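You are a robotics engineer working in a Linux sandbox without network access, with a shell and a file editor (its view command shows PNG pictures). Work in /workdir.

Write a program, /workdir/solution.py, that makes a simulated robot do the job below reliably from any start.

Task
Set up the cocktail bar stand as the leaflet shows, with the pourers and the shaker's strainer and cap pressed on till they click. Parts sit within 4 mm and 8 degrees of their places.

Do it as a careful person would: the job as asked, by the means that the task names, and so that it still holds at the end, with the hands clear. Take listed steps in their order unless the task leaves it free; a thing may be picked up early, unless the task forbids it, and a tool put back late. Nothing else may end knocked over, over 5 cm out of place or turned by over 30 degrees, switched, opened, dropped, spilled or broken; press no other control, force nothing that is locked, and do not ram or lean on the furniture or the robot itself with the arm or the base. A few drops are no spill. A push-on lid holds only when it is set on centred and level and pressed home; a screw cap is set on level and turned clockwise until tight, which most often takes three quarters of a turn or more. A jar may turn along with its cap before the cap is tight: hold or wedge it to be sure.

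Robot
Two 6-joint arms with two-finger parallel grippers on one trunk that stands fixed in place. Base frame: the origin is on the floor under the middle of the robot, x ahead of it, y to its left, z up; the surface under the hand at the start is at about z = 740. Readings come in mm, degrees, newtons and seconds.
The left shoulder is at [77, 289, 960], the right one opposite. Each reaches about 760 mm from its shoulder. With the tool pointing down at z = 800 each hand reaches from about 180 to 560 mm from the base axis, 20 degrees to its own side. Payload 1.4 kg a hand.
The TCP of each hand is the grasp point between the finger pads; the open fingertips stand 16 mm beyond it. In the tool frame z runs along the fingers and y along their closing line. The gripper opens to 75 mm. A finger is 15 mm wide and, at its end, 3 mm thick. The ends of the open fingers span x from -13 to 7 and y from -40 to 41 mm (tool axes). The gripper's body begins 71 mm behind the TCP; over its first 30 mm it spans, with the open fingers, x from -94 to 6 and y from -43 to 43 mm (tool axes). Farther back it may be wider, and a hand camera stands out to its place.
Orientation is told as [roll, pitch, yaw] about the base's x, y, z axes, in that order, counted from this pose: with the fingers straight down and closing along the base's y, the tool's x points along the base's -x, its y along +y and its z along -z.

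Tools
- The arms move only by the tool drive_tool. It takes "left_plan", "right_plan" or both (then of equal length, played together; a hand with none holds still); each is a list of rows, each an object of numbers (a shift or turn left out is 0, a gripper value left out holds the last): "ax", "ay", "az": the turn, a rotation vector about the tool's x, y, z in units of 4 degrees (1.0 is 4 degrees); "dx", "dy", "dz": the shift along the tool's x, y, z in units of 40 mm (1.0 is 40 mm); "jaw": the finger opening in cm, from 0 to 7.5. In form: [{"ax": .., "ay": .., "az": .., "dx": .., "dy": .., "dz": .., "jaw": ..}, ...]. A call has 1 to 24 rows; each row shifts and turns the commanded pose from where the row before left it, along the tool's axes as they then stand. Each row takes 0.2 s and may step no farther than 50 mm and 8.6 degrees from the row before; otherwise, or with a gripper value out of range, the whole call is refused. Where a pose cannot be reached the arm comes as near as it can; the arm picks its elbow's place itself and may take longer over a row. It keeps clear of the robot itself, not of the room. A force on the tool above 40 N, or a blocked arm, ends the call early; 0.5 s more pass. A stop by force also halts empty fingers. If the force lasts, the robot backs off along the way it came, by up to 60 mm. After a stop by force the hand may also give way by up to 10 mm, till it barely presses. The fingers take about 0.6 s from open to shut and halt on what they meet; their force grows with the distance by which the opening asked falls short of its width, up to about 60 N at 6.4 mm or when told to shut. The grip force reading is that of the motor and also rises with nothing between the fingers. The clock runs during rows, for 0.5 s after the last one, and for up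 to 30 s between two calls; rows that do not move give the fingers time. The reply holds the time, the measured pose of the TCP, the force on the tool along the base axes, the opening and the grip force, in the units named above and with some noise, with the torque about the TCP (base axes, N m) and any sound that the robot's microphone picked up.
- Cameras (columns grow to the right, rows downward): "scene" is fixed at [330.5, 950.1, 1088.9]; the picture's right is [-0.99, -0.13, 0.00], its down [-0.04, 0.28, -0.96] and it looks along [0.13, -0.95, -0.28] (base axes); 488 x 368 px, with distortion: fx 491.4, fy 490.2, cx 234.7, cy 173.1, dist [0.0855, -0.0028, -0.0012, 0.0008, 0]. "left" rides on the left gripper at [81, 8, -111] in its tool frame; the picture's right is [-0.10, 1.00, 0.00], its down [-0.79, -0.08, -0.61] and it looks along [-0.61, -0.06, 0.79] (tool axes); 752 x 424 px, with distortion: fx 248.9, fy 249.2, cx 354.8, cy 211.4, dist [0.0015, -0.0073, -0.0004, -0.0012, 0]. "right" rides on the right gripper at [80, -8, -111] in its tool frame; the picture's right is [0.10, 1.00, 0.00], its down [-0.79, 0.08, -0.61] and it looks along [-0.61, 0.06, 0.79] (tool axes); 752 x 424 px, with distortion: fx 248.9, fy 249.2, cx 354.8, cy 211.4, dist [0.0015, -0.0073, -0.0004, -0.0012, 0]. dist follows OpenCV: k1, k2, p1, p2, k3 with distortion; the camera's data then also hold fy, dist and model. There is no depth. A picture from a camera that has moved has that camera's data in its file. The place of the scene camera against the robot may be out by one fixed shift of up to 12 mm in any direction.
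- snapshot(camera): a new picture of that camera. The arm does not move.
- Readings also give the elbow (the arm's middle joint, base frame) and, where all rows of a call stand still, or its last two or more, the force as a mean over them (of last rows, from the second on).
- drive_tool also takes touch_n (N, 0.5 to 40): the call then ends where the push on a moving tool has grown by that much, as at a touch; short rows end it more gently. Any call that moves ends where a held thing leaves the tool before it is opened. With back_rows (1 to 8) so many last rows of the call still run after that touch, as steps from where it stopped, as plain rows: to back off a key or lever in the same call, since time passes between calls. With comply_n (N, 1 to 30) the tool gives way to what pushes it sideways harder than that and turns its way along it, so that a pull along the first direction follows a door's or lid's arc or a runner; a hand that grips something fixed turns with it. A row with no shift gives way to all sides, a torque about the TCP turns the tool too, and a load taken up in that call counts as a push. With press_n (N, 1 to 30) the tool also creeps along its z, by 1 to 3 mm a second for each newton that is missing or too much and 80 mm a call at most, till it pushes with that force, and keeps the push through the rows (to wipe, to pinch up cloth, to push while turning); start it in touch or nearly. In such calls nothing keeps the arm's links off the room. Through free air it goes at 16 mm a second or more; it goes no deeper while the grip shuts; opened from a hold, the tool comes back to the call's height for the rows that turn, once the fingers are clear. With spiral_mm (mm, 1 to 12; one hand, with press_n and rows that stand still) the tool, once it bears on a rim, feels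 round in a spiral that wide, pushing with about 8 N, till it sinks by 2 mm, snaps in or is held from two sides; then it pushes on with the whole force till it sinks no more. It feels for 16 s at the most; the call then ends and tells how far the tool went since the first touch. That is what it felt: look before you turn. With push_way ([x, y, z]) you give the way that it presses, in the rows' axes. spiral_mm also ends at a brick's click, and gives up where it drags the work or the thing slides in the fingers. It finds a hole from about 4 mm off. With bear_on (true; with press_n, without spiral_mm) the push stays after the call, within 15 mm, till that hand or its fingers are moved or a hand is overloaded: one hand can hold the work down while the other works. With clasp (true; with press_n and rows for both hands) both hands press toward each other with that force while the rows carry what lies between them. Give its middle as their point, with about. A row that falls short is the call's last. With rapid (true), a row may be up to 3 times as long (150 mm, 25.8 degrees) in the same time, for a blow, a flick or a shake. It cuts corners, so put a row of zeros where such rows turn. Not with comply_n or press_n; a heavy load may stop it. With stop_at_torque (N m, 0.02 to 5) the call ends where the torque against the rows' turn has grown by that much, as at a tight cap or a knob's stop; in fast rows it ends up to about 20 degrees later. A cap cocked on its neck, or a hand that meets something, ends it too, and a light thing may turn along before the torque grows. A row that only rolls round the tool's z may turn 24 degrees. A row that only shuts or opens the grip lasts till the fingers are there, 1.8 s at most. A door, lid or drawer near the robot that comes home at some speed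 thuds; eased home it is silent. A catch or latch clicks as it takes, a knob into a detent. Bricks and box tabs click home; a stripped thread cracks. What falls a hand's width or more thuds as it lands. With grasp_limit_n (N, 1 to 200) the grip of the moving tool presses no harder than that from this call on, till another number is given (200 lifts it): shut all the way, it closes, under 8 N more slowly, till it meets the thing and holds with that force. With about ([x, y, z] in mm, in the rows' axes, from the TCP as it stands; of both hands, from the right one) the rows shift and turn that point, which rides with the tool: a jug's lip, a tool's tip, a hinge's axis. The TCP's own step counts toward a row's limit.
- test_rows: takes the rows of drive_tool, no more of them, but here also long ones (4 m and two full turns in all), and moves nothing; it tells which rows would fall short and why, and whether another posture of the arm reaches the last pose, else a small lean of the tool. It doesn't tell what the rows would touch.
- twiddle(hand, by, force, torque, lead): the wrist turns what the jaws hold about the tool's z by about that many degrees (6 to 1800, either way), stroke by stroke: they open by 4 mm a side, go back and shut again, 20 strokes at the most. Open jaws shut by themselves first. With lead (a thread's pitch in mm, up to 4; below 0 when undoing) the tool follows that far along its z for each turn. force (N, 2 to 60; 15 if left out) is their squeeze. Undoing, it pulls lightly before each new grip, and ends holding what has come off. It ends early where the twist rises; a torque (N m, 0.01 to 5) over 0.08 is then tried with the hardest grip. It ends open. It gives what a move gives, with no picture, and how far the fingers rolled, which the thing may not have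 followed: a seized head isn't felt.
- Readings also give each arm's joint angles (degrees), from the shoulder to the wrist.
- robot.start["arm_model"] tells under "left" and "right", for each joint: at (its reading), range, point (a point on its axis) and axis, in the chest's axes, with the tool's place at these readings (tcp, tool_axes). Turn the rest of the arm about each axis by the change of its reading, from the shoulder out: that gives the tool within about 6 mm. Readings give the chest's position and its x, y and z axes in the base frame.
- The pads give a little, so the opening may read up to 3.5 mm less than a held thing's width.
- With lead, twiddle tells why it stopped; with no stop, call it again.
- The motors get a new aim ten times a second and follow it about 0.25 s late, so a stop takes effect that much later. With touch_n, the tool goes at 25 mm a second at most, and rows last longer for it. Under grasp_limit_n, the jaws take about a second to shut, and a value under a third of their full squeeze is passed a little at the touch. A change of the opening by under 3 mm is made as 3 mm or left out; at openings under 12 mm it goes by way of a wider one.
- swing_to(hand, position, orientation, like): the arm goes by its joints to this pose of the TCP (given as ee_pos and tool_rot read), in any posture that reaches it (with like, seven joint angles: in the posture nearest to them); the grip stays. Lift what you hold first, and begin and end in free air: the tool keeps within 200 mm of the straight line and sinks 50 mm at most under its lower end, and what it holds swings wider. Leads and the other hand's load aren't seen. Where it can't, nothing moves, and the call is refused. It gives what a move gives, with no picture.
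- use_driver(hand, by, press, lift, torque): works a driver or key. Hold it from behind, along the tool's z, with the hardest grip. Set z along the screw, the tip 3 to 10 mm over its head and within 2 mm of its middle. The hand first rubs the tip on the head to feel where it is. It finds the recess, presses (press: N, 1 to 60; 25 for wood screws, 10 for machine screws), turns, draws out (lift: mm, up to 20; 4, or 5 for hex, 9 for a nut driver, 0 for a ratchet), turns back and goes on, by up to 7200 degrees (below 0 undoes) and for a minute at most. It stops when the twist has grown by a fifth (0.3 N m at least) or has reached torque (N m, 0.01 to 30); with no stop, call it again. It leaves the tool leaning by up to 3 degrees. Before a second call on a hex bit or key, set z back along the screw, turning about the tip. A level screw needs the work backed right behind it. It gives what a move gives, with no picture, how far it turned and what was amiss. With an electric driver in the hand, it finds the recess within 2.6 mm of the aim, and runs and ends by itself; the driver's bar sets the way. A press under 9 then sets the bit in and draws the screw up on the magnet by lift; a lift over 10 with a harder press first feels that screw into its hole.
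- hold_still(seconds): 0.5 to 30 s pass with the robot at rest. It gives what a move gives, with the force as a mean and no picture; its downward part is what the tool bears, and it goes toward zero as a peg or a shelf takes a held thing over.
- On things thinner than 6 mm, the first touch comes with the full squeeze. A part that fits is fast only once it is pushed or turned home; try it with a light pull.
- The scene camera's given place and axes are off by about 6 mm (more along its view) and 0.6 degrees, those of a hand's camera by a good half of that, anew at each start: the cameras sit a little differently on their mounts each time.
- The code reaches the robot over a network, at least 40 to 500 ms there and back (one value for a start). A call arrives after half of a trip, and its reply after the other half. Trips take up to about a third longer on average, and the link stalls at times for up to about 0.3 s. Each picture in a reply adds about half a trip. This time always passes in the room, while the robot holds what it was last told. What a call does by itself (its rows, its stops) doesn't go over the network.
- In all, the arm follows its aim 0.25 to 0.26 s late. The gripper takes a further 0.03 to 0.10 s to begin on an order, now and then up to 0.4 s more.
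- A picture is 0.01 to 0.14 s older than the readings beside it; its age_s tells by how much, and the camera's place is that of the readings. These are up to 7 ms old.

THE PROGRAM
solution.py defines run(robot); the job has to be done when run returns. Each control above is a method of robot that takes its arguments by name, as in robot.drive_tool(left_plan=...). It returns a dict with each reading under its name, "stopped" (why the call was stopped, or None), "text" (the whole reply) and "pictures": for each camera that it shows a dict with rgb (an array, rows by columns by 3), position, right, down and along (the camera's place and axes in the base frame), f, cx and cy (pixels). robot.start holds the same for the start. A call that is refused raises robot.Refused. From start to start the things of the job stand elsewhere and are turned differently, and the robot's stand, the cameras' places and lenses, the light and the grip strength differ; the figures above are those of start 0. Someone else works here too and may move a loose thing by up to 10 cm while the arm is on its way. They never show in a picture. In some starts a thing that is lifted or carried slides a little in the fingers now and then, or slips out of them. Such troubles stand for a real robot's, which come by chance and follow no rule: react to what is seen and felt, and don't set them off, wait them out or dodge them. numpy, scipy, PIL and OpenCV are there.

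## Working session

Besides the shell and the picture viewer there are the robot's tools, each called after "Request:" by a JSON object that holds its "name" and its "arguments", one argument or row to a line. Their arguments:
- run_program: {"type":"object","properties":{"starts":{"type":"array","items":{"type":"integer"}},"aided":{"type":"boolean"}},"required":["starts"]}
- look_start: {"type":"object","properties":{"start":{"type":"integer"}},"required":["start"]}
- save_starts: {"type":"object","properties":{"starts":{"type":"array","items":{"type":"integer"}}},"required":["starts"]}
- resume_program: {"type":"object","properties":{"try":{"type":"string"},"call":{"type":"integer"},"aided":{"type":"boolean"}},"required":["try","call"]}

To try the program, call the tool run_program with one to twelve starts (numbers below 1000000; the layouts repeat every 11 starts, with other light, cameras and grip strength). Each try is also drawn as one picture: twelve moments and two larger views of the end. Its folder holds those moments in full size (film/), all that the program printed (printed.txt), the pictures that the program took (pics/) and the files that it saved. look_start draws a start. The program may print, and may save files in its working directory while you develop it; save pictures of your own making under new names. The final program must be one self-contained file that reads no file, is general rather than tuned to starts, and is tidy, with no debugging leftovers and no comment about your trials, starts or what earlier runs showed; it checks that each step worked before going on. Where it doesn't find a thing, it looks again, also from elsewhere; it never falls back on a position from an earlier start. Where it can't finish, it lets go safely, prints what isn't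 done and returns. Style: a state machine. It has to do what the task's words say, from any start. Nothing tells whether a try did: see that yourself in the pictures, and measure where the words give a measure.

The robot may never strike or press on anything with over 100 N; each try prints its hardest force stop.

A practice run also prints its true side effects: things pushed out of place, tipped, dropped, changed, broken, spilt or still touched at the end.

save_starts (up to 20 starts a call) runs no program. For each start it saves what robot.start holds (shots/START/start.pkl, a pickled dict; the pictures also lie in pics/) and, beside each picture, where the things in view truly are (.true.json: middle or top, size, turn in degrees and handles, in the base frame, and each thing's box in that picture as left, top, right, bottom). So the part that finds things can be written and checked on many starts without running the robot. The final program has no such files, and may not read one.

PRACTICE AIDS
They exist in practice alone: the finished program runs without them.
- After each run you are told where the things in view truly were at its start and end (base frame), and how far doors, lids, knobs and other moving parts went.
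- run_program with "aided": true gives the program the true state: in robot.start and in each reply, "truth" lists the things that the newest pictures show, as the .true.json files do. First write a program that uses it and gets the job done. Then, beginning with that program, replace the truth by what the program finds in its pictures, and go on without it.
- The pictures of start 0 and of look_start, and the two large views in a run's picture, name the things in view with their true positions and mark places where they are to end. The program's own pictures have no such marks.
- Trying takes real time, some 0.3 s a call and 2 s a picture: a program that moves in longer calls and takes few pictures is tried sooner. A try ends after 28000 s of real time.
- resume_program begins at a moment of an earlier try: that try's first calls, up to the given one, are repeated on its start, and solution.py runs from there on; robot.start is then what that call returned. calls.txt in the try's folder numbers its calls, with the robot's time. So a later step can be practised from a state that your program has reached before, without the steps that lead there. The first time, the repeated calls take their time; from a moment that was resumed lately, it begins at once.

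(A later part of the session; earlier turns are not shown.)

View /workdir/v/a.jpg

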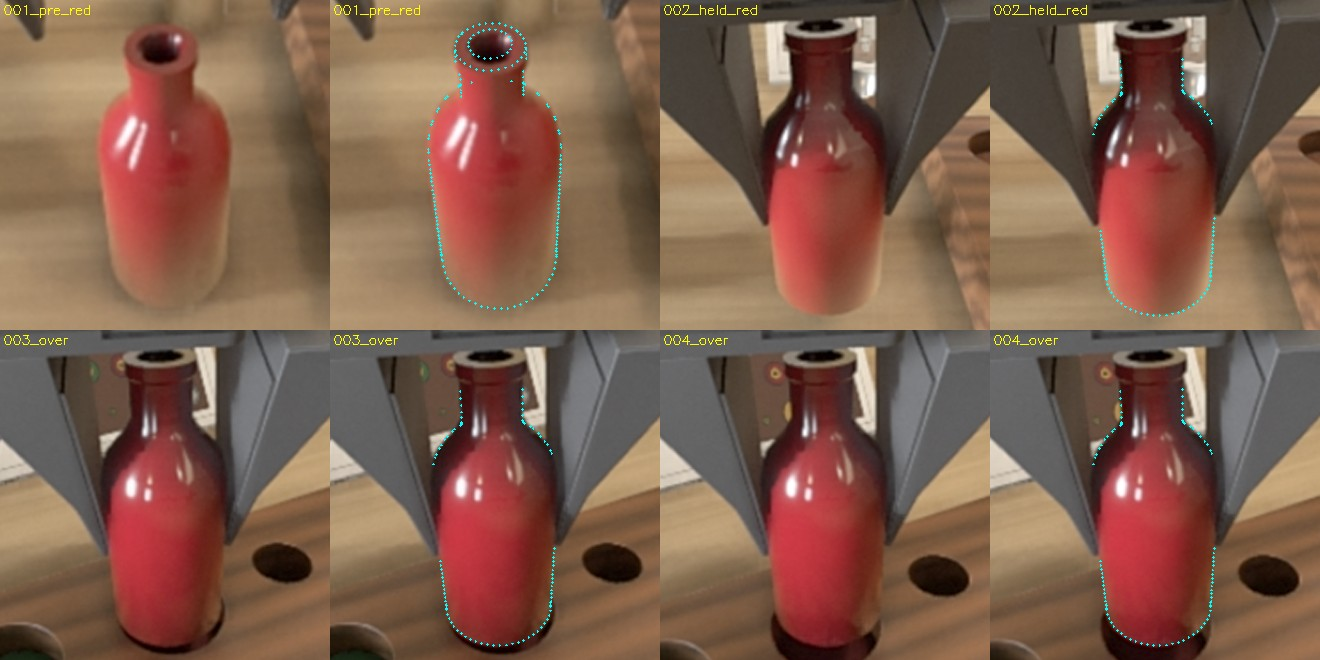

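```bash
cd /workdir; ls; ls dev dev/src; wc -l dev/src/*.py; cat dev/src/a_kin.py dev/src/b_shapes.py
```

```text
dev
pics
runs
shots
solution.py
start0
v
dev:
__pycache__
ba.py
ba_007_start4.pkl
build.py
cal.pkl
crop.py
du.py
dv.py
e1.py
e2.py
e3.py
e4.py
e5.py
e6.py
fitarm.py
fitstand.py
harness.py
kin0.py
lib0.py
lib1.py
lib2.py
m.py
mkcal.py
mont.py
ov.py
pool.py
pool2.py
sn.py
sol.py
src
st_007_start4.pkl
t.py
tr.py
truecam.py
use.sh
x1.py
x2.py
x3.py
x4.py

dev/src:
a_kin.py
b_shapes.py
c_view.py
d_calib.py
e_find.py
f_move.py
g_room.py
h_plan.py
i_world.py
j_handle.py
  116 dev/src/a_kin.py
  286 dev/src/b_shapes.py
  165 dev/src/c_view.py
  167 dev/src/d_calib.py
  170 dev/src/e_find.py
  164 dev/src/f_move.py
   60 dev/src/g_room.py
   98 dev/src/h_plan.py
  159 dev/src/i_world.py
   46 dev/src/j_handle.py
 1431 total
import copy

import cv2
import numpy as np
from scipy.spatial import ConvexHull
from scipy.spatial.transform import Rotation

cv2.setNumThreads(1)
RNG = np.random.default_rng(0)
UP = np.array([0., 0., 1.])

# ---------------------------------------------------------------- the arms' geometry (mm, radians)

SIGN = {'left': 1, 'right': -1}
UPPER_ARM, FOREARM, FOREARM_BEND, WRIST = 264., 252.26, np.radians(13.76), 74.
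WRIST_TO_TCP = np.array([44., 0., 166.3])
JOINT_LOW = np.radians([-148, -88, 2, -88, -88, -118])
JOINT_HIGH = np.radians([148, 118, 175, 88, 88, 118])
FINGERS_DOWN = np.diag([-1., 1., -1.])


def unit(v):
    return v / np.maximum(np.linalg.norm(v, axis=-1, keepdims=True), 1e-9)


def norm(v):
    return np.linalg.norm(v, axis=-1)


def dot(a, b):
    return (a * b).sum(-1)


def wrap(angle):
    return (angle + np.pi) % (2 * np.pi) - np.pi


def heading(angle):
    return np.stack([np.cos(angle), np.sin(angle), 0 * angle], -1)


def turn(vector):
    return Rotation.from_rotvec(vector).as_matrix()


def turn_of(matrix):
    return Rotation.from_matrix(matrix).as_rotvec()


def apply(matrices, vectors):
    return np.einsum('...ij,...j->...i', matrices, vectors)


def tool_axes(yaw, lean):
    """The tool closing level, its fingers leaning from straight down toward the heading `yaw`."""
    ahead, lean = heading(np.asarray(yaw, float)), np.asarray(lean, float)[..., None]
    z = np.sin(lean) * ahead - np.cos(lean) * UP
    y = np.cross(UP, ahead) + 0 * z
    return np.stack([np.cross(y, z), y, z], -1)


def arm_base(side):
    return np.array([60., 300. * SIGN[side], 960.])


def forward(side, q):
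    """TCP, tool axes and the places of elbow, forearm end and wrist motor for joint angles q[..., 6]."""
    out = heading(q[..., 0])
    across = np.cross(UP, out)
    a = np.moveaxis(q, -1, 0)[..., None]

    def way(pitch):
        return np.sin(pitch) * out + np.cos(pitch) * UP

    pitch = a[1] + a[2] + a[3]
    elbow = arm_base(side) + 20 * out + UPPER_ARM * way(a[1])
    forearm = elbow + FOREARM * way(a[1] + a[2] - FOREARM_BEND)
    wrist = forearm + WRIST * way(pitch)
    z = np.cos(a[4]) * way(pitch) + np.sin(a[4]) * across
    y = np.cos(a[5]) * (np.cos(a[4]) * across - np.sin(a[4]) * way(pitch)) + np.sin(a[5]) * way(pitch - np.pi / 2)
    axes = np.stack([np.cross(y, z), y, z], -1)
    return wrist + axes @ WRIST_TO_TCP, axes, np.stack([elbow, forearm, wrist + 65 * way(pitch - np.pi / 2)], -2)


def inverse(side, tcp, axes):
    """Joint angles for tool poses; NaN where they are out of reach."""
    wrist = tcp - axes @ WRIST_TO_TCP - arm_base(side)
    azimuth = np.arctan2(wrist[..., 1], wrist[..., 0])
    out = heading(azimuth)
    across = np.cross(UP, out)
    y, z = axes[..., 1], axes[..., 2]
    swing = np.arcsin(np.clip(dot(z, across), -1, 1))
    pitch = np.arctan2(dot(z, out), z[..., 2]) % (2 * np.pi)
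    r = dot(wrist, out) - 20 - WRIST * np.sin(pitch)
    h = wrist[..., 2] - WRIST * np.cos(pitch)
    cos = (r * r + h * h - UPPER_ARM ** 2 - FOREARM ** 2) / (2 * UPPER_ARM * FOREARM)
    bend = np.arccos(np.where(np.abs(cos) <= 1, cos, np.nan))
    shoulder = np.arctan2(r, h) - np.arctan2(FOREARM * np.sin(bend), UPPER_ARM + FOREARM * cos)
    s, c = np.sin(pitch)[..., None], np.cos(pitch)[..., None]
    level = np.cos(swing)[..., None] * across - np.sin(swing)[..., None] * (s * out + c * UP)
    roll = np.arctan2(dot(y, s * UP - c * out), dot(y, level))
    elbow = bend + FOREARM_BEND
    return np.stack([azimuth, shoulder, elbow, pitch - shoulder - elbow, swing, roll], -1)


def joint_room(q):
    """Degrees to the nearest joint limit or to the stretched elbow; negative when out of reach."""
    room = np.minimum(q - JOINT_LOW, JOINT_HIGH - q).min(-1)
    return np.degrees(np.nan_to_num(np.minimum(room, q[..., 2] - FOREARM_BEND - .2), nan=-1.))


def gravity_torque(side, q):
    """Rough torque of the arm's own weight on each joint, N m."""
    tcp, axes, links = forward(side, q[..., None, :] + 1e-4 * np.eye(7, 6))
    height = 1.1 * links[..., 0, 2] + .95 * links[..., 1, 2] + 1.2 * (tcp + axes @ [-38., 0., -120.])[..., 2]
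    return 9.81e-3 * (height[..., 6:] - height[..., :6]) / 1e-4


# ---------------------------------------------------------------- the things (mm)

TABLE = 740.


class Board:
    """A wooden block with round holes; its origin is the middle of its top, x to its back."""

    def __init__(self, size, holes, rings=()):
        self.half, self.thickness, self.holes, self.rings = np.array(size[:2]) / 2, size[2], holes, rings
        self.origin, self.axes, self.reach = np.zeros(3), np.eye(3), norm(np.r_[self.half, self.thickness])

    @property
    def middle(self):
        return self.origin

    def put(self, x, y, yaw, floor=TABLE):
        self.origin, self.axes = np.array([x, y, floor + self.thickness]), turn(yaw * UP)
        return self

    def local(self, points):
        return (points - self.origin) @ self.axes

    def hole(self, name):
        return self.origin + self.axes @ [*self.holes[name][:2], 0.]

    def distance(self, points):
        outside = np.abs(self.local(points) + [0, 0, self.thickness / 2]) - [*self.half, self.thickness / 2]
        return norm(np.maximum(outside, 0)) + np.minimum(outside.max(-1), 0)

    def edges(self, eye):
        """Points on the edges that can be seen from `eye`, and the edges' directions."""
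        points, ways = [], []
        for u, v, radius in (*self.holes.values(), *self.rings):
            out = heading(np.linspace(0, 2 * np.pi, int(8 + 1.3 * radius), endpoint=False))
            points.append([u, v, 0] + radius * out)
            ways.append(np.cross(UP, out))
        for k, sign in ((0, 1), (0, -1), (1, 1), (1, -1)):
            way = np.eye(3)[1 - k]
            line = sign * self.half[k] * np.eye(3)[k] + np.arange(5 - self.half[1 - k], self.half[1 - k], 10)[:, None] * way
            facing = sign * self.local(eye)[k] > self.half[k] + 20
            for drop in (0, self.thickness)[:1 + facing]:
                points.append(line - drop * UP)
                ways.append(way + 0 * line)
        return self.origin + np.vstack(points) @ self.axes.T, np.vstack(ways) @ self.axes.T


PICK_HOLES = {f'pick {k + 1}': (-39.8, 136.7 - 34.17 * k, 2.25) for k in range(4)}
STAND_SIZE = (150, 320, 30)
STAND_HOLES = {'orange': (36, 122.8, 20.45), 'green': (36, 58.6, 20.45), 'red': (36, -5.6, 20.45),
               'muddler': (38, -59.8, 12.2), 'tin': (34, -119.8, 24.5), 'jar': (-38, -23.5, 24.5),
               'jigger': (-42, -125.8, 16.6), 'stirrer': (-39.8, -77.9, 3.), **PICK_HOLES}
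STAND_RINGS = [(u, v, radius + 3.15) for u, v, radius in STAND_HOLES.values() if radius < 5]
RACK_SIZE = (92, 240, 24)
RACK_HOLES = dict(enumerate([(25.5, -80, 12.2), (25.5, -13.5, 3.), (25.5, 95.5, 2.25), (25.5, 48, 2.25), (-26, -56, 2.25),
                             (-26, -100, 2.25), (-26, 95.5, 5.7), (-26, 43.5, 5.7), (-26, -8, 5.7)]))
LEAFLET_SIZE, LEAFLET_LEAN = (300, 420, 20), np.radians(28)

# A finger in tool axes: its back edge (x, z), and its thickness at the front face (z, y).
FINGER_FRONT = 6.
FINGER_BACK = np.array([(-5, 16), (-8.5, 12), (-14, 6), (-19, 0), (-26, -8), (-32.5, -16), (-40, -23), (-85, -71)])
FINGER_THICKNESS = np.array([(16, 2.5), (8, 4), (0, 5.4), (-10, 7.1), (-22, 11.8), (-48, 22.5), (-56, 25), (-71, 25)])


def finger_back(z):
    return np.interp(-z, -FINGER_BACK[:, 1], FINGER_BACK[:, 0])


def finger_thickness(z):
    return np.interp(-z, -FINGER_THICKNESS[:, 0], FINGER_THICKNESS[:, 1])


def finger_edges(opening):
    """The open fingers' outline as the hand's camera sees it, in tool axes."""
    points, ways = [], []
    for sign in (1, -1):
        gap = opening / 2
        low, high = np.arange(14., -22, -2), np.arange(14., -46, -2)
        lines = [np.c_[finger_back(low), sign * (gap + .05 * np.maximum(-low, 0)), low],
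                 np.c_[FINGER_FRONT + 0 * high, sign * (gap + finger_thickness(high)), high]]
        lines += [np.array([[FINGER_FRONT, sign * (gap + y), 16.] for y in np.linspace(.9, 1.6, 8)]),
                  np.array([[x, sign * gap, 16.] for x in (4, 2, 0, -2, -4)])]
        points += lines
        ways += [unit(np.gradient(line, axis=0)) for line in lines]
    return np.vstack(points), np.vstack(ways)


def hand_outline(opening):
    """Convex pieces of the hand (corners in tool axes) that hide the room from its camera."""
    pieces = [np.array([(x, y, z) for x in (8, -94) for y in (-44, 44) for z in (-64, -110)], float)]
    for sign in (1, -1):
        for heights in ((16, 0, -16), (-16, -40, -71)):
            pieces.append(np.array([(x, sign * (opening / 2 + y), z) for z in heights
                                    for x in (FINGER_FRONT, finger_back(z)) for y in (0, finger_thickness(z))]))
        pieces.append(np.array([(x, sign * (opening / 2 + y), z) for x in (8, -40) for y in (-36, 27) for z in (-56, -71)]))
    return pieces


def behind_hand(opening, eye, points, margin=.6):
    """Which of the points the hand hides from `eye`, all in tool axes."""
    hidden = np.zeros(len(points), bool)
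    for piece in hand_outline(opening):
        faces = ConvexHull(piece).equations
        start, end = faces[:, :3] @ eye + faces[:, 3] - margin, points @ faces[:, :3].T + faces[:, 3] - margin
        crossing = start / (start - end + 1e-9)
        enter, leave = np.where(start > 0, crossing, 0).max(1), np.where(end > 0, crossing, 1).min(1)
        hidden |= (enter < leave) & ~((start > 0) & (end > 0)).any(1)
    return hidden


def hand_balls(opening):
    """Balls (x, y, z, radius) in tool axes that fill the fingers, the gripper's body and the camera."""
    balls = []
    for z in (14.7, 9, 3, -4, -12, -22, -34, -47, -60):
        radius = finger_thickness(z) / 2
        count = int((FINGER_FRONT - finger_back(z)) / max(6, 2 * radius)) + 2
        balls += [(x, sign * (opening / 2 + radius), z, radius) for sign in (1, -1)
                  for x in np.linspace(FINGER_FRONT - radius, finger_back(z) + radius, count)]
    balls += [(-94, sign * (opening / 2 + 10), -66, 12) for sign in (1, -1)]
    balls += [(x, y, -82, 17) for x in (-8, -44, -80) for y in (-30, 0, 30)]
    balls += [(-44, 0, -115, 36), (-44, 0, -166, 40), (20, 0, -123, 14), (50, 0, -123, 14), (86, 0, -121, 24)]
    return np.array(balls, float)


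def arc(height, radius, half_length, half_width, first, last):
    """Profile points (height, radius) on an ellipse, by angle from its bottom."""
    angles = np.radians(np.linspace(first, last, int(abs(last - first) / 7.5) + 1))
    return list(zip(height - half_length * np.cos(angles), radius + half_width * np.sin(angles)))


LABEL_HEIGHTS, LABEL_REACH = np.arange(24., 51), np.radians(72)


class Shape:
    """A turned part: its profile as (height, radius) from the foot up, and the circles that show on it."""

    def __init__(self, profile, rings=(), labelled=False):
        self.profile, self.rings, self.labelled = np.array(profile, float), rings, labelled
        self.length, self.radius = self.profile.max(0)
        steps = np.diff(self.profile, axis=0)
        counts = np.ceil(norm(steps) / 2).astype(int)
        self.samples = np.vstack([start + step * (np.arange(n)[:, None] + .5) / n
                                  for start, step, n in zip(self.profile, steps, counts)])
        self.slopes = np.repeat(unit(steps), counts, axis=0)

    def radius_at(self, height):
        return np.interp(height, *self.profile.T)


class Body:
    """A shape with its foot at `foot`, standing along `axis` and facing `front`."""

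    def __init__(self, shape, foot, axis=UP, front=(-1., .01, .01)):
        self.shape, self.foot, self.axis = shape, np.array(foot, float), np.array(axis, float)
        side = unit(np.cross(self.axis, front))
        self.front = np.cross(side, self.axis)
        self.axes = np.column_stack([self.front, side, self.axis])
        self.middle, self.reach = self.at(shape.length / 2), np.hypot(shape.length / 2, shape.radius)

    def at(self, height):
        return self.foot + np.asarray(height, float)[..., None] * self.axis

    def moved(self, rotation=np.eye(3), shift=0., pivot=0.):
        return Body(self.shape, rotation @ (self.foot - pivot) + pivot + shift, rotation @ self.axis, rotation @ self.front)

    def seen_from(self, tcp, axes):
        """The same body, told in a tool's frame."""
        return self.moved(axes.T, -tcp, tcp)

    def carried(self, tcp, axes):
        """A body that is told in a tool's frame, as it is in the room."""
        return self.moved(axes, tcp)

    def balls(self):
        """Small balls (x, y, z, radius) that line the surface."""
        balls = []
        for height in np.linspace(2, self.shape.length - 2, int(self.shape.length / 14) + 2):
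            radius = max(self.shape.radius_at(height + np.array([-4, 0, 4])).max() - 2, 0)
            out = heading(np.linspace(0, 2 * np.pi, int(radius / 2.5) + (4 if radius > 1 else 1), endpoint=False))
            balls.append(np.c_[self.at(height) + radius * out @ self.axes.T, 2 + 0 * out[:, 0]])
        return np.vstack(balls)

    def distance(self, points):
        height = (points - self.foot) @ self.axis
        out = norm(points - self.at(height))
        inner = height.clip(0, self.shape.length)
        sideways, endways = out - self.shape.radius_at(inner), np.abs(height - self.shape.length / 2) - self.shape.length / 2
        return np.hypot(sideways.clip(0), endways.clip(0)) + np.maximum(sideways, endways).clip(None, 0)

    def edges(self, eye):
        """Points on the outline seen from `eye` and on the rings, with the edges' directions."""
        level = (eye - self.foot) @ self.axis
        toward = eye - self.at(level)
        away, toward = norm(toward), unit(toward)
        side = np.cross(self.axis, toward)
        (height, radius), (rise, flare) = self.shape.samples.T, self.shape.slopes.T
        cos = (radius - flare / np.maximum(rise, 1e-6) * (height - level)) / max(away, 1e-6)
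        rim = np.abs(cos) < 1
        points, ways = [], []
        for sign in (1, -1):
            out = cos[rim, None] * toward + sign * np.sqrt(1 - cos[rim, None] ** 2) * side
            points.append(self.at(height[rim]) + radius[rim, None] * out)
            ways.append(unit(np.cross(rise[rim, None] * out - flare[rim, None] * self.axis, points[-1] - eye)))
        for height, radius in self.shape.rings:
            angle = np.linspace(0, 2 * np.pi, int(8 + 2.5 * radius), endpoint=False)[:, None]
            out = np.cos(angle) * toward + np.sin(angle) * side
            points.append(self.at(height) + radius * out)
            ways.append(np.cross(self.axis, out))
        for out in heading(np.array([-LABEL_REACH, LABEL_REACH])) @ self.axes.T:
            if self.shape.labelled and out @ toward > .25 + self.shape.radius / away:
                points.append(self.at(LABEL_HEIGHTS) + self.shape.radius * out)
                ways.append(self.axis + 0 * points[-1])
        points, ways = np.vstack(points), np.vstack(ways)
        seen = ~hidden_by([self], eye, points, -.25)
        return points[seen], ways[seen]


def hidden_by(solids, eye, points, margin=.7):
    """Which of the points lie behind one of the solids."""
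    hidden = np.zeros(len(points), bool)
    way = unit(eye - points)
    for solid in solids:
        middle, reach, limit = solid.middle, solid.reach + 1, -1. if isinstance(solid, Board) else margin
        nearest = dot(middle - points, way)
        near = ~hidden & (nearest > -reach) & (norm(points + nearest[:, None] * way - middle) < reach)
        if near.any():
            first = np.maximum(nearest[near] - reach, 0)[:, None]
            steps = first + (nearest[near, None] + reach - first) * np.linspace(.1, 1, 40) ** 1.5
            hidden[near] = solid.distance(points[near, None] + steps[..., None] * way[near, None]).min(1) < limit
    return hidden


BOTTLE = Shape([(0, 20), *arc(54, 0, 22, 20, 90, 150), (75, 8.9), (78, 8.7), (88, 8.7), (89, 9.5), (94, 9.5), (95, 8.8)],
               [(0, 20), (95, 5.8), (94.3, 9.4)], labelled=True)
JAR = Shape([(0, 24), (54, 24), (56, 23), (67, 23), (68, 22)], [(0, 24), (56, 23), (67.5, 22.7)])
JIGGER = Shape([(0, 16), (18, 16.3), (50, 21)], [(0, 16), (50, 20.7)])
TIN = Shape([(0, 24), (100, 27.3)], [(0, 24), (100, 27)])
STRAINER = Shape([(0, 30.5), *arc(10, 10, 20, 20.5, 90, 165), (31, 14), (45, 14)], [(0, 30.5), (45, 14)])
CAP = Shape([(0, 18), (20, 17), (24, 14.5)], [(0, 18), (24, 14.5)])
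POURER = Shape([(0, 5), (12, 5.7), (12.1, 10), (23, 10), (28, 2.5), (45, 2)], [(0, 5), (12, 5.7), (12.1, 10), (23, 10), (45, 2)])
MUDDLER = Shape([(0, 12), (25, 12), (50, 8), (80, 7), (125, 10), *arc(134, 0, 8, 10.3, 90, 180)], [(0, 12)])
STIRRER = Shape([(0, 2.7), (132, 2.7), *arc(140.5, 0, 8.5, 8.5, 22.5, 180)], [(0, 2.7)])
PICK = Shape([(0, 1.8), (69.5, 1.8), *arc(80, 0, 10.5, 7, 15, 180)], [(0, 1.8)])

# Colours as the two contrasts with the table's colour (see View.contrast), and their spreads.
COLOURS = {'red': (1.2, .27, .4, .25), 'orange': (.75, .65, .22, .22), 'green': (-.85, 0, .35, .3),
           'brass': (.2, .62, .15, .18), 'olive': (-.35, .42, .2, .2), 'walnut': (.45, .36, .14, .14),
           'steel': (-.18, -.26, .09, .14), 'paper': (-.2, -.35, .1, .15), 'pine': (-.04, .16, .06, .08),
           'label': (-.15, -.15, .1, .15)}


class Kind:
    """A kind of part: its shape, the heights on it that show its colour, and the score of a sure find."""

    def __init__(self, name, shape, colour, heights, sure, count=1, floor=TABLE, lies=False, rim=0):
        self.name, self.shape, self.colour, self.heights, self.sure = name, shape, colour, heights, sure
        self.count, self.floor, self.lies, self.rim = count, floor, lies, rim

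    def standing(self, x, y):
        return Body(self.shape, [x, y, self.floor])

    def lying(self, x, y, yaw):
        """On its side on the table, its middle over (x, y) and its top toward the heading `yaw`."""
        height, radius = self.shape.profile.T
        slopes = np.linspace(-.3, .3, 61)
        lifts = (radius + slopes[:, None] * (.45 * self.shape.length - height)).max(1)
        slope = slopes[lifts.argmin()]
        axis = unit(heading(np.float64(yaw)) + slope * UP)
        middle = [x, y, TABLE + lifts.min() + slope * .05 * self.shape.length]
        return Body(self.shape, middle - axis * self.shape.length / 2, axis)


RACK_FLOOR = 744.
KINDS = {kind.name: kind for kind in (
    *(Kind(colour, BOTTLE, colour, (20, 62, 82), .25) for colour in ('orange', 'green', 'red')),
    Kind('jar', JAR, 'brass', (58, 68), .3),
    Kind('tin', TIN, 'steel', (100,), .25, rim=27),
    Kind('strainer', STRAINER, 'steel', (30, 45), .22, rim=14),
    Kind('jigger', JIGGER, 'steel', (50,), .28, rim=20.5),
    Kind('cap', CAP, 'steel', (24,), .25, rim=14.5),
    Kind('muddler', MUDDLER, 'walnut', (45, 90, 132), .25, floor=RACK_FLOOR),
    Kind('stirrer', STIRRER, 'steel', (141,), .2, floor=RACK_FLOOR),
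    Kind('pick', PICK, 'olive', (79,), .14, count=4, floor=RACK_FLOOR),
    Kind('pourer', POURER, 'brass', (18,), .14, count=3, lies=True))}
```

```bash
cd /workdir; cat dev/src/c_view.py dev/src/d_calib.py
```

```text
# ---------------------------------------------------------------- pictures and edge fitting

HUES = np.array([[1 / 3, 1 / 3, 1 / 3], [1.6, -1.6, 0], [.5, .5, -1]]).T


def sample(image, pixels):
    flat = pixels.reshape(-1, 2).astype(np.float32)
    padded = np.pad(flat, ((0, -len(flat) % 256), (0, 0))).reshape(-1, 256, 2)
    values = cv2.remap(image, padded, None, cv2.INTER_LINEAR)
    return values.reshape(padded.shape[0] * 256, -1)[:len(flat)].reshape(*pixels.shape[:-1], -1)


def edge_field(contrast, faint=.035):
    """Edge strength, from 0 to 1, times (cos, sin) of twice the gradient's angle."""
    light = 8 * (cv2.blur(contrast[..., 0], (7, 7))[..., None] + .3)
    gx, gy = cv2.Sobel(contrast, -1, 1, 0) / light, cv2.Sobel(contrast, -1, 0, 1) / light
    field = np.dstack([(gx * gx - gy * gy).sum(2), 2 * (gx * gy).sum(2)])
    return field / (norm(field)[..., None] + faint ** 2)


class View:
    """A picture of a hand's camera, with the best estimate of where the camera was."""

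    def __init__(self, picture, side, joints, opening):
        self.rgb = np.ascontiguousarray(picture['rgb'][..., :3])
        self.focal = np.array([picture['f'], picture.get('fy', picture['f'])])
        self.centre = np.array([picture['cx'], picture['cy']])
        self.lens = np.array(picture.get('dist', np.zeros(5)))
        self.side, self.joints, self.opening = side, joints, opening
        self.eye = self.axes = self.free = self.wood = None
        self.cache = {}

    def like(self, rgb):
        """Another picture of the same camera, with nothing masked."""
        other = copy.copy(self)
        other.rgb, other.free, other.cache = rgb, np.ones_like(self.free), {}
        return other

    def pixels(self, local):
        xy = local[..., :2] / np.maximum(local[..., 2:], 1.)
        x, y = xy[..., 0], xy[..., 1]
        r2 = np.minimum(x * x + y * y, 4.)
        k1, k2, p1, p2, k3 = self.lens
        gain = 1 + r2 * (k1 + r2 * (k2 + r2 * k3))
        return self.centre + self.focal * np.stack([x * gain + 2 * p1 * x * y + p2 * (r2 + 2 * x * x),
                                                    y * gain + 2 * p2 * x * y + p1 * (r2 + 2 * y * y)], -1)

    def project(self, points):
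        return self.pixels((points - self.eye) @ self.axes)

    def mask_hand(self, mount_place, mount_axes):
        free = np.zeros(self.rgb.shape[:2], np.uint8)
        free[1:-1, 1:-1] = 1
        for piece in hand_outline(self.opening):
            corners = self.pixels((piece - mount_place) @ mount_axes)
            cv2.fillConvexPoly(free, cv2.convexHull(corners.round().astype(np.int32)), 0)
        self.free = cv2.erode(free, np.ones((7, 7), np.uint8))

    def shows(self, points):
        column, row = np.moveaxis(self.project(points).round(), -1, 0)
        height, width = self.free.shape
        inside = self.free[row.clip(0, height - 1).astype(int), column.clip(0, width - 1).astype(int)] > 0
        return inside & (unit(points - self.eye) @ self.axes[:, 2] > .4)

    def learn_wood(self):
        """The table's colour in this picture; all other colours are told against it."""
        grid = np.mgrid[200:700:20, -500:560:20, TABLE:TABLE + 1].reshape(3, -1).T
        seen = self.shows(grid)
        colours = (sample(self.rgb, self.project(grid[seen])) if seen.sum() > 30 else self.rgb[::8, ::8].reshape(-1, 3)) + 1.
        colours = colours[colours.sum(1) >= np.percentile(colours.sum(1), 35)]
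        self.wood = np.median(colours, 0)

    def contrast(self):
        """Brightness, and the two ways in which a colour can differ from the table's, weighted for edges."""
        if 'contrast' not in self.cache:
            self.cache['contrast'] = cv2.GaussianBlur(cv2.transform(self.rgb.astype(np.float32), HUES.T / self.wood), (0, 0), .6)
        return self.cache['contrast']

    def likeness(self, colour):
        """How much each pixel looks like one of the COLOURS, from 0 to 1."""
        if colour not in self.cache:
            image = self.contrast()
            hue = image[..., 1:] / (image[..., :1] + .1)
            *centre, wide, high = COLOURS[colour]
            match = np.exp(-.5 * (((hue - np.float32(centre)) / np.float32([wide, high])) ** 2).sum(2))
            self.cache[colour] = cv2.GaussianBlur(match / (match + .25) * 1.25 * self.free, (0, 0), 1.2)
        return self.cache[colour]

    def edge_field(self, blur):
        if 'field' not in self.cache:
            self.cache['field'] = edge_field(self.contrast()) * self.free[..., None]
        if blur not in self.cache:
            self.cache[blur] = cv2.GaussianBlur(self.cache['field'], (0, 0), blur)
        return self.cache[blur]

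    def normals(self, points, ways):
        along = unit(self.project(points + .05 * ways) - self.project(points))
        return along[..., ::-1] * [1, -1]

    def motion(self, points, pivot):
        """How the points' pixels move with a turn about `pivot` and a shift of what they lie on."""
        shift = np.stack([self.project(points + .01 * step) - self.project(points) for step in np.eye(3)], -1) / .01
        return np.concatenate([np.cross((points - pivot)[:, None], shift), shift], -1)


def doubled(normals):
    x, y = normals[..., 0], normals[..., 1]
    return np.stack([x * x - y * y, 2 * x * y], -1)


def search_edges(view, points, ways, pivot, spread, blurs):
    """The turn and shift, drawn from the covariance `spread`, that best lays the edges on the picture's."""
    pixels, motion = view.project(points), view.motion(points, pivot)
    wanted = doubled(view.normals(points, ways))
    mean, now = np.zeros(6), spread
    for k, blur in enumerate(blurs):
        twists = RNG.multivariate_normal(mean, now, 400 if k else 1200, method='eigh')
        moved = pixels + (twists @ motion.reshape(-1, 6).T).reshape(len(twists), -1, 2)
        score = np.einsum('tpc,pc->t', sample(view.edge_field(blur), moved), wanted)
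        best = twists[np.argsort(-score)[:12]]
        mean = best[:4].mean(0)
        now = np.cov(best.T) + spread * .1 ** (1 + .5 * k)
    return mean


def refine_edges(view, points, ways, pivot, spread, start, widths=(1.6, 1.1, .8, .6, .5, .5)):
    """Fit edges to a fraction of a pixel. Gives the twist, what the picture tells of it, and the share found."""
    normals = view.normals(points, ways)
    slope = np.einsum('pc,pck->pk', normals, view.motion(points, pivot))
    offsets = np.arange(-6, 6.1, .5)
    lines = sample(view.contrast(), view.project(points)[:, None] + offsets[:, None] * normals[:, None])
    strength = norm(lines[:, 2:] - lines[:, :-2]) / (lines[..., 0].mean(1, keepdims=True) + .3)
    before, here, after = strength[:, :-2], strength[:, 1:-1], strength[:, 2:]
    places = offsets[2:-2] + .25 * (before - after) / np.minimum(before - 2 * here + after, -1e-6)
    peaks = np.where((here > before) & (here >= after), here ** 2 / (here ** 2 + .04 ** 2), 0)
    prior, twist = np.linalg.inv(spread), np.zeros(6)
    for width in widths:
        pull = peaks / (1 + ((places - (slope @ twist)[:, None]) / width) ** 2) ** 2
        nearest = pull.argmax(1)[:, None]
        weight, target = np.take_along_axis(pull, nearest, 1), np.take_along_axis(places, nearest, 1)
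        weighted = slope * weight / (EDGE_NOISE * width / widths[-1]) ** 2
        information = weighted.T @ slope
        twist = np.linalg.solve(information + prior, (weighted.T @ target)[:, 0] - prior @ start)
    return twist, information, float(weight.mean())


EDGE_NOISE = .7


def fit_edges(view, edges, pivot, spread, blurs=(), rounds=2):
    """Fit a rigid thing. `edges(rotation, shift)` gives its visible edges after that move about `pivot`."""
    twist, information, found = np.zeros(6), np.zeros((6, 6)), 0.
    stages = [blurs[:3], blurs[3:]] if len(blurs) > 3 else [blurs] * bool(blurs)
    for k, stage in enumerate(stages + [None] * rounds):
        points, ways = edges(turn(twist[:3]), twist[3:])
        if len(points) < 8:
            return np.zeros(6), np.zeros((6, 6)), 0.
        if stage:
            step = search_edges(view, points, ways, pivot + twist[3:], spread * .1 ** k, stage)
        else:
            step, information, found = refine_edges(view, points, ways, pivot + twist[3:], spread, twist)
        twist = np.r_[turn_of(turn(step[:3]) @ turn(twist[:3])), twist[3:] + step[3:]]
    return twist, information, found


# ---------------------------------------------------------------- where the hands truly are

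def camera_mount(start, side):
    """The camera's place and axes in the tool's frame, as the robot tells them."""
    picture = start['pictures'][side]
    tool = read_axes(start[f'{side}_tool_rot'])
    return tool.T @ (np.array(picture['position']) - start[f'{side}_ee_pos']), tool.T @ picture_axes(picture)


def read_axes(roll_pitch_yaw):
    return Rotation.from_euler('xyz', roll_pitch_yaw, degrees=True).as_matrix() @ FINGERS_DOWN


def picture_axes(picture):
    return Rotation.from_matrix(np.array([picture['right'], picture['down'], picture['along']]).T).as_matrix()


class Calibration:
    """Each joint's offset and the stand's place, fitted to all sightings of the stand."""

    # Per arm: six joint offsets, the hand's twist and the base's tilt; then the hand's and the base's shift.
    PRIOR = np.r_[np.radians([0, -.2, .65, 0, 0, 0, 0, -.65, 0, 0, -.4, 0]), .8, 0, -.9, 0, 0, 0]
    SPREAD = np.r_[np.radians([1., .5, .6, 2., 2., 2.5, .2, .2, .2, .3, .3, .01]), .8, .8, 1., 8, 5, 3]
    FIRST = {'left': 3, 'right': 21}
    SAG = np.radians([0, .04, 0, .55, .3, 0])
    WIND_UP = np.array([.5, .1, .07, .1, .04, .09])
    PLAY = np.radians([.08, .06, .06, .1, .12, .12])

    def __init__(self, start, stand):
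        self.stand = stand
        self.told_mount = {side: camera_mount(start, side) for side in SIGN}
        self.mount = dict(self.told_mount)
        self.prior = np.r_[500., 0., 0., self.PRIOR, self.PRIOR]
        self.spread = np.r_[30., 30., .03, self.SPREAD, self.SPREAD]
        self.state, self.covariance = self.prior.copy(), np.diag(self.spread ** 2)
        self.sightings = {side: [] for side in SIGN}

    def flexed(self, side, read, lag=0.):
        """The read angles with what gravity and the motors' pull (command less reading) add to them."""
        return read + self.SAG * gravity_torque(side, read) - np.clip(self.WIND_UP * lag, -.004, .004)

    def errors(self, side, state=None):
        """Joint offsets, the hand's turn and shift, and the base's turn and shift."""
        values = (self.state if state is None else state)[self.FIRST[side]:]
        return values[:6], turn(values[6:9]), values[12:15], turn(values[9:12]), values[15:18]

    def tool(self, side, flexed, state=None):
        offsets, twist, hand_shift, tilt, base_shift = self.errors(side, state)
        tcp, axes, _ = forward(side, flexed + offsets)
        return (tcp + axes @ hand_shift - arm_base(side)) @ tilt.T + arm_base(side) + base_shift, tilt @ axes @ twist

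    def joints_for(self, side, tcp, axes):
        """The readings at which the tool truly has this pose."""
        offsets, twist, hand_shift, tilt, base_shift = self.errors(side)
        axes = tilt.T @ axes @ twist.T
        tcp = (tcp - base_shift - arm_base(side)) @ tilt + arm_base(side) - axes @ hand_shift
        flexed = inverse(side, tcp, axes) - offsets
        return 2 * flexed - self.flexed(side, flexed)

    def camera(self, side, flexed, state=None):
        tcp, axes = self.tool(side, flexed, state)
        return tcp + axes @ self.mount[side][0], axes @ self.mount[side][1]

    def pose_view(self, view):
        view.eye, view.axes = self.camera(view.side, view.joints)

    def fit_mount(self, views):
        """The open fingers, which stand still in all of a camera's pictures, show how the camera sits."""
        first = views[0]
        still = first.like(np.sort([view.rgb for view in views], axis=0)[len(views) * 2 // 3])
        still.eye, still.axes = self.told_mount[first.side]
        points, ways = finger_edges(first.opening)
        twist, _, found = fit_edges(still, lambda rotation, shift: ((points - still.eye) @ rotation.T + still.eye + shift,
                                                                    ways @ rotation.T),
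                                    still.eye, np.diag([.004] * 3 + [3.5] * 3) ** 2, (3, 2, 1.2))
        if found > .4:
            back = turn(-twist[:3])
            self.mount[first.side] = still.eye - back @ twist[3:], back @ still.axes
        return found > .4

    def misfit(self, side, joints, seen_place, seen_axes, state):
        """Turn and shift from the stand's modelled place to where each sighting puts it."""
        eye, axes = self.camera(side, joints, state)
        place = eye + np.einsum('nij,nj->ni', axes, seen_place)
        return np.c_[turn_of(axes @ seen_axes @ turn(-state[2] * UP)), place - [*state[:2], self.stand.origin[2]]]

    def linearise(self, side, *sighting):
        first, size = self.FIRST[side], len(self.state)
        misfit = self.misfit(side, *sighting, self.state)
        slope = np.zeros((len(misfit), 6, size))
        for k in (0, 1, 2, *range(first, first + len(self.PRIOR))):
            slope[..., k] = (self.misfit(side, *sighting, self.state + 1e-5 * np.eye(size)[k]) - misfit) / 1e-5
        play = slope[..., first:first + 6] * self.PLAY
        return misfit, slope, play @ play.transpose(0, 2, 1) + np.diag([.001] * 3 + [.3] * 3) ** 2

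    def doubt(self, view):
        """Covariance of the stand's place as this view will find it."""
        seen = view.axes.T @ (self.stand.origin - view.eye), view.axes.T @ self.stand.axes
        _, slope, play = self.linearise(view.side, view.joints[None], seen[0][None], seen[1][None])
        return slope[0] @ self.covariance @ slope[0].T + play[0]

    def add(self, view, twist, information):
        seen = view.axes.T @ (self.stand.origin + twist[3:] - view.eye), view.axes.T @ turn(twist[:3]) @ self.stand.axes
        self.sightings[view.side].append((view.joints, *seen, information))

    def update(self, rounds=2):
        for _ in range(rounds):
            normal, pull = np.diag(self.spread ** -2.), (self.prior - self.state) / self.spread ** 2
            for side, sightings in self.sightings.items():
                if sightings:
                    *sighting, information = map(np.array, zip(*sightings))
                    misfit, slope, play = self.linearise(side, *sighting)
                    weight = np.linalg.solve(np.eye(6) + information @ play, information)
                    weight /= np.sqrt(1 + np.einsum('ni,nij,nj->n', misfit, weight, misfit) / 12)[:, None, None]
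                    normal += np.einsum('nik,nil->kl', slope, weight @ slope)
                    pull -= np.einsum('nik,ni->k', weight @ slope, misfit)
            self.covariance = np.linalg.inv(normal)
            self.state = self.state + self.covariance @ pull
        self.stand.put(*self.state[:3])

    def guess_stand(self, views):
        """The stand is the dark oblong on the table."""
        grid = np.mgrid[200:800:5, -500:500:5, 0:1][..., 0].transpose(1, 2, 0) + [0, 0, TABLE + self.stand.thickness]
        total = sum(view.shows(grid) * np.clip(1 - (sample(view.rgb, view.project(grid)) / view.wood)[..., 1], -.1, .5)
                    for view in views)
        dark = (total / (1. + sum(view.shows(grid) for view in views))).astype(np.float32)
        patch = np.mgrid[-200:205:5, -200:205:5, 0:1][..., 0].transpose(1, 2, 0)
        best = -np.inf
        for yaw in np.radians(np.arange(-40, 41, 10)):
            outside = (np.abs(patch @ turn(yaw * UP))[..., :2] - self.stand.half).max(-1)
            kernel = (outside < 0) - .7 * ((outside > 5) & (outside < 35))
            score = cv2.filter2D(dark, -1, kernel.astype(np.float32))[25:-10, 20:-20]
            if score.max() > best:
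                best = score.max()
                self.prior[:3] = *grid[25:-10, 20:-20][np.unravel_index(score.argmax(), score.shape)][:2], yaw
        self.state[:3] = self.prior[:3]
        self.stand.put(*self.prior[:3])

    def sight_stand(self, view, hidden=None):
        """Fit the stand in a view, and move the view to agree with it. Tells whether that worked."""
        self.pose_view(view)

        def edges(rotation, shift):
            eye = (view.eye - self.stand.origin - shift) @ rotation + self.stand.origin
            points, ways = self.stand.edges(eye)
            points, ways = (points - self.stand.origin) @ rotation.T + self.stand.origin + shift, ways @ rotation.T
            good = view.shows(points) & (norm(points - view.eye) < 600) & (unit(points - view.eye)[:, 2] < -.3)
            if hidden:
                good[good] = ~hidden(view.eye, points[good])
            return points[good], ways[good]

        points = edges(np.eye(3), np.zeros(3))[0]
        if len(points) < 60:
            return False
        spread = 2 * self.doubt(view)
        motion = view.motion(points, self.stand.origin)
        slip = np.sqrt(((motion @ spread) * motion).sum() / len(points))
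        blurs = (7, 5, 4, 3, 2, 1.2) if slip > 8 else (3, 2, 1.2) if slip > 3 else (1.5, 1.2)
        twist, information, found = fit_edges(view, edges, self.stand.origin, spread, blurs)
        if found < .4:
            return False
        self.add(view, twist, information)
        back = turn(-twist[:3])
        view.eye, view.axes = back @ (view.eye - self.stand.origin - twist[3:]) + self.stand.origin, back @ view.axes
        return True
```

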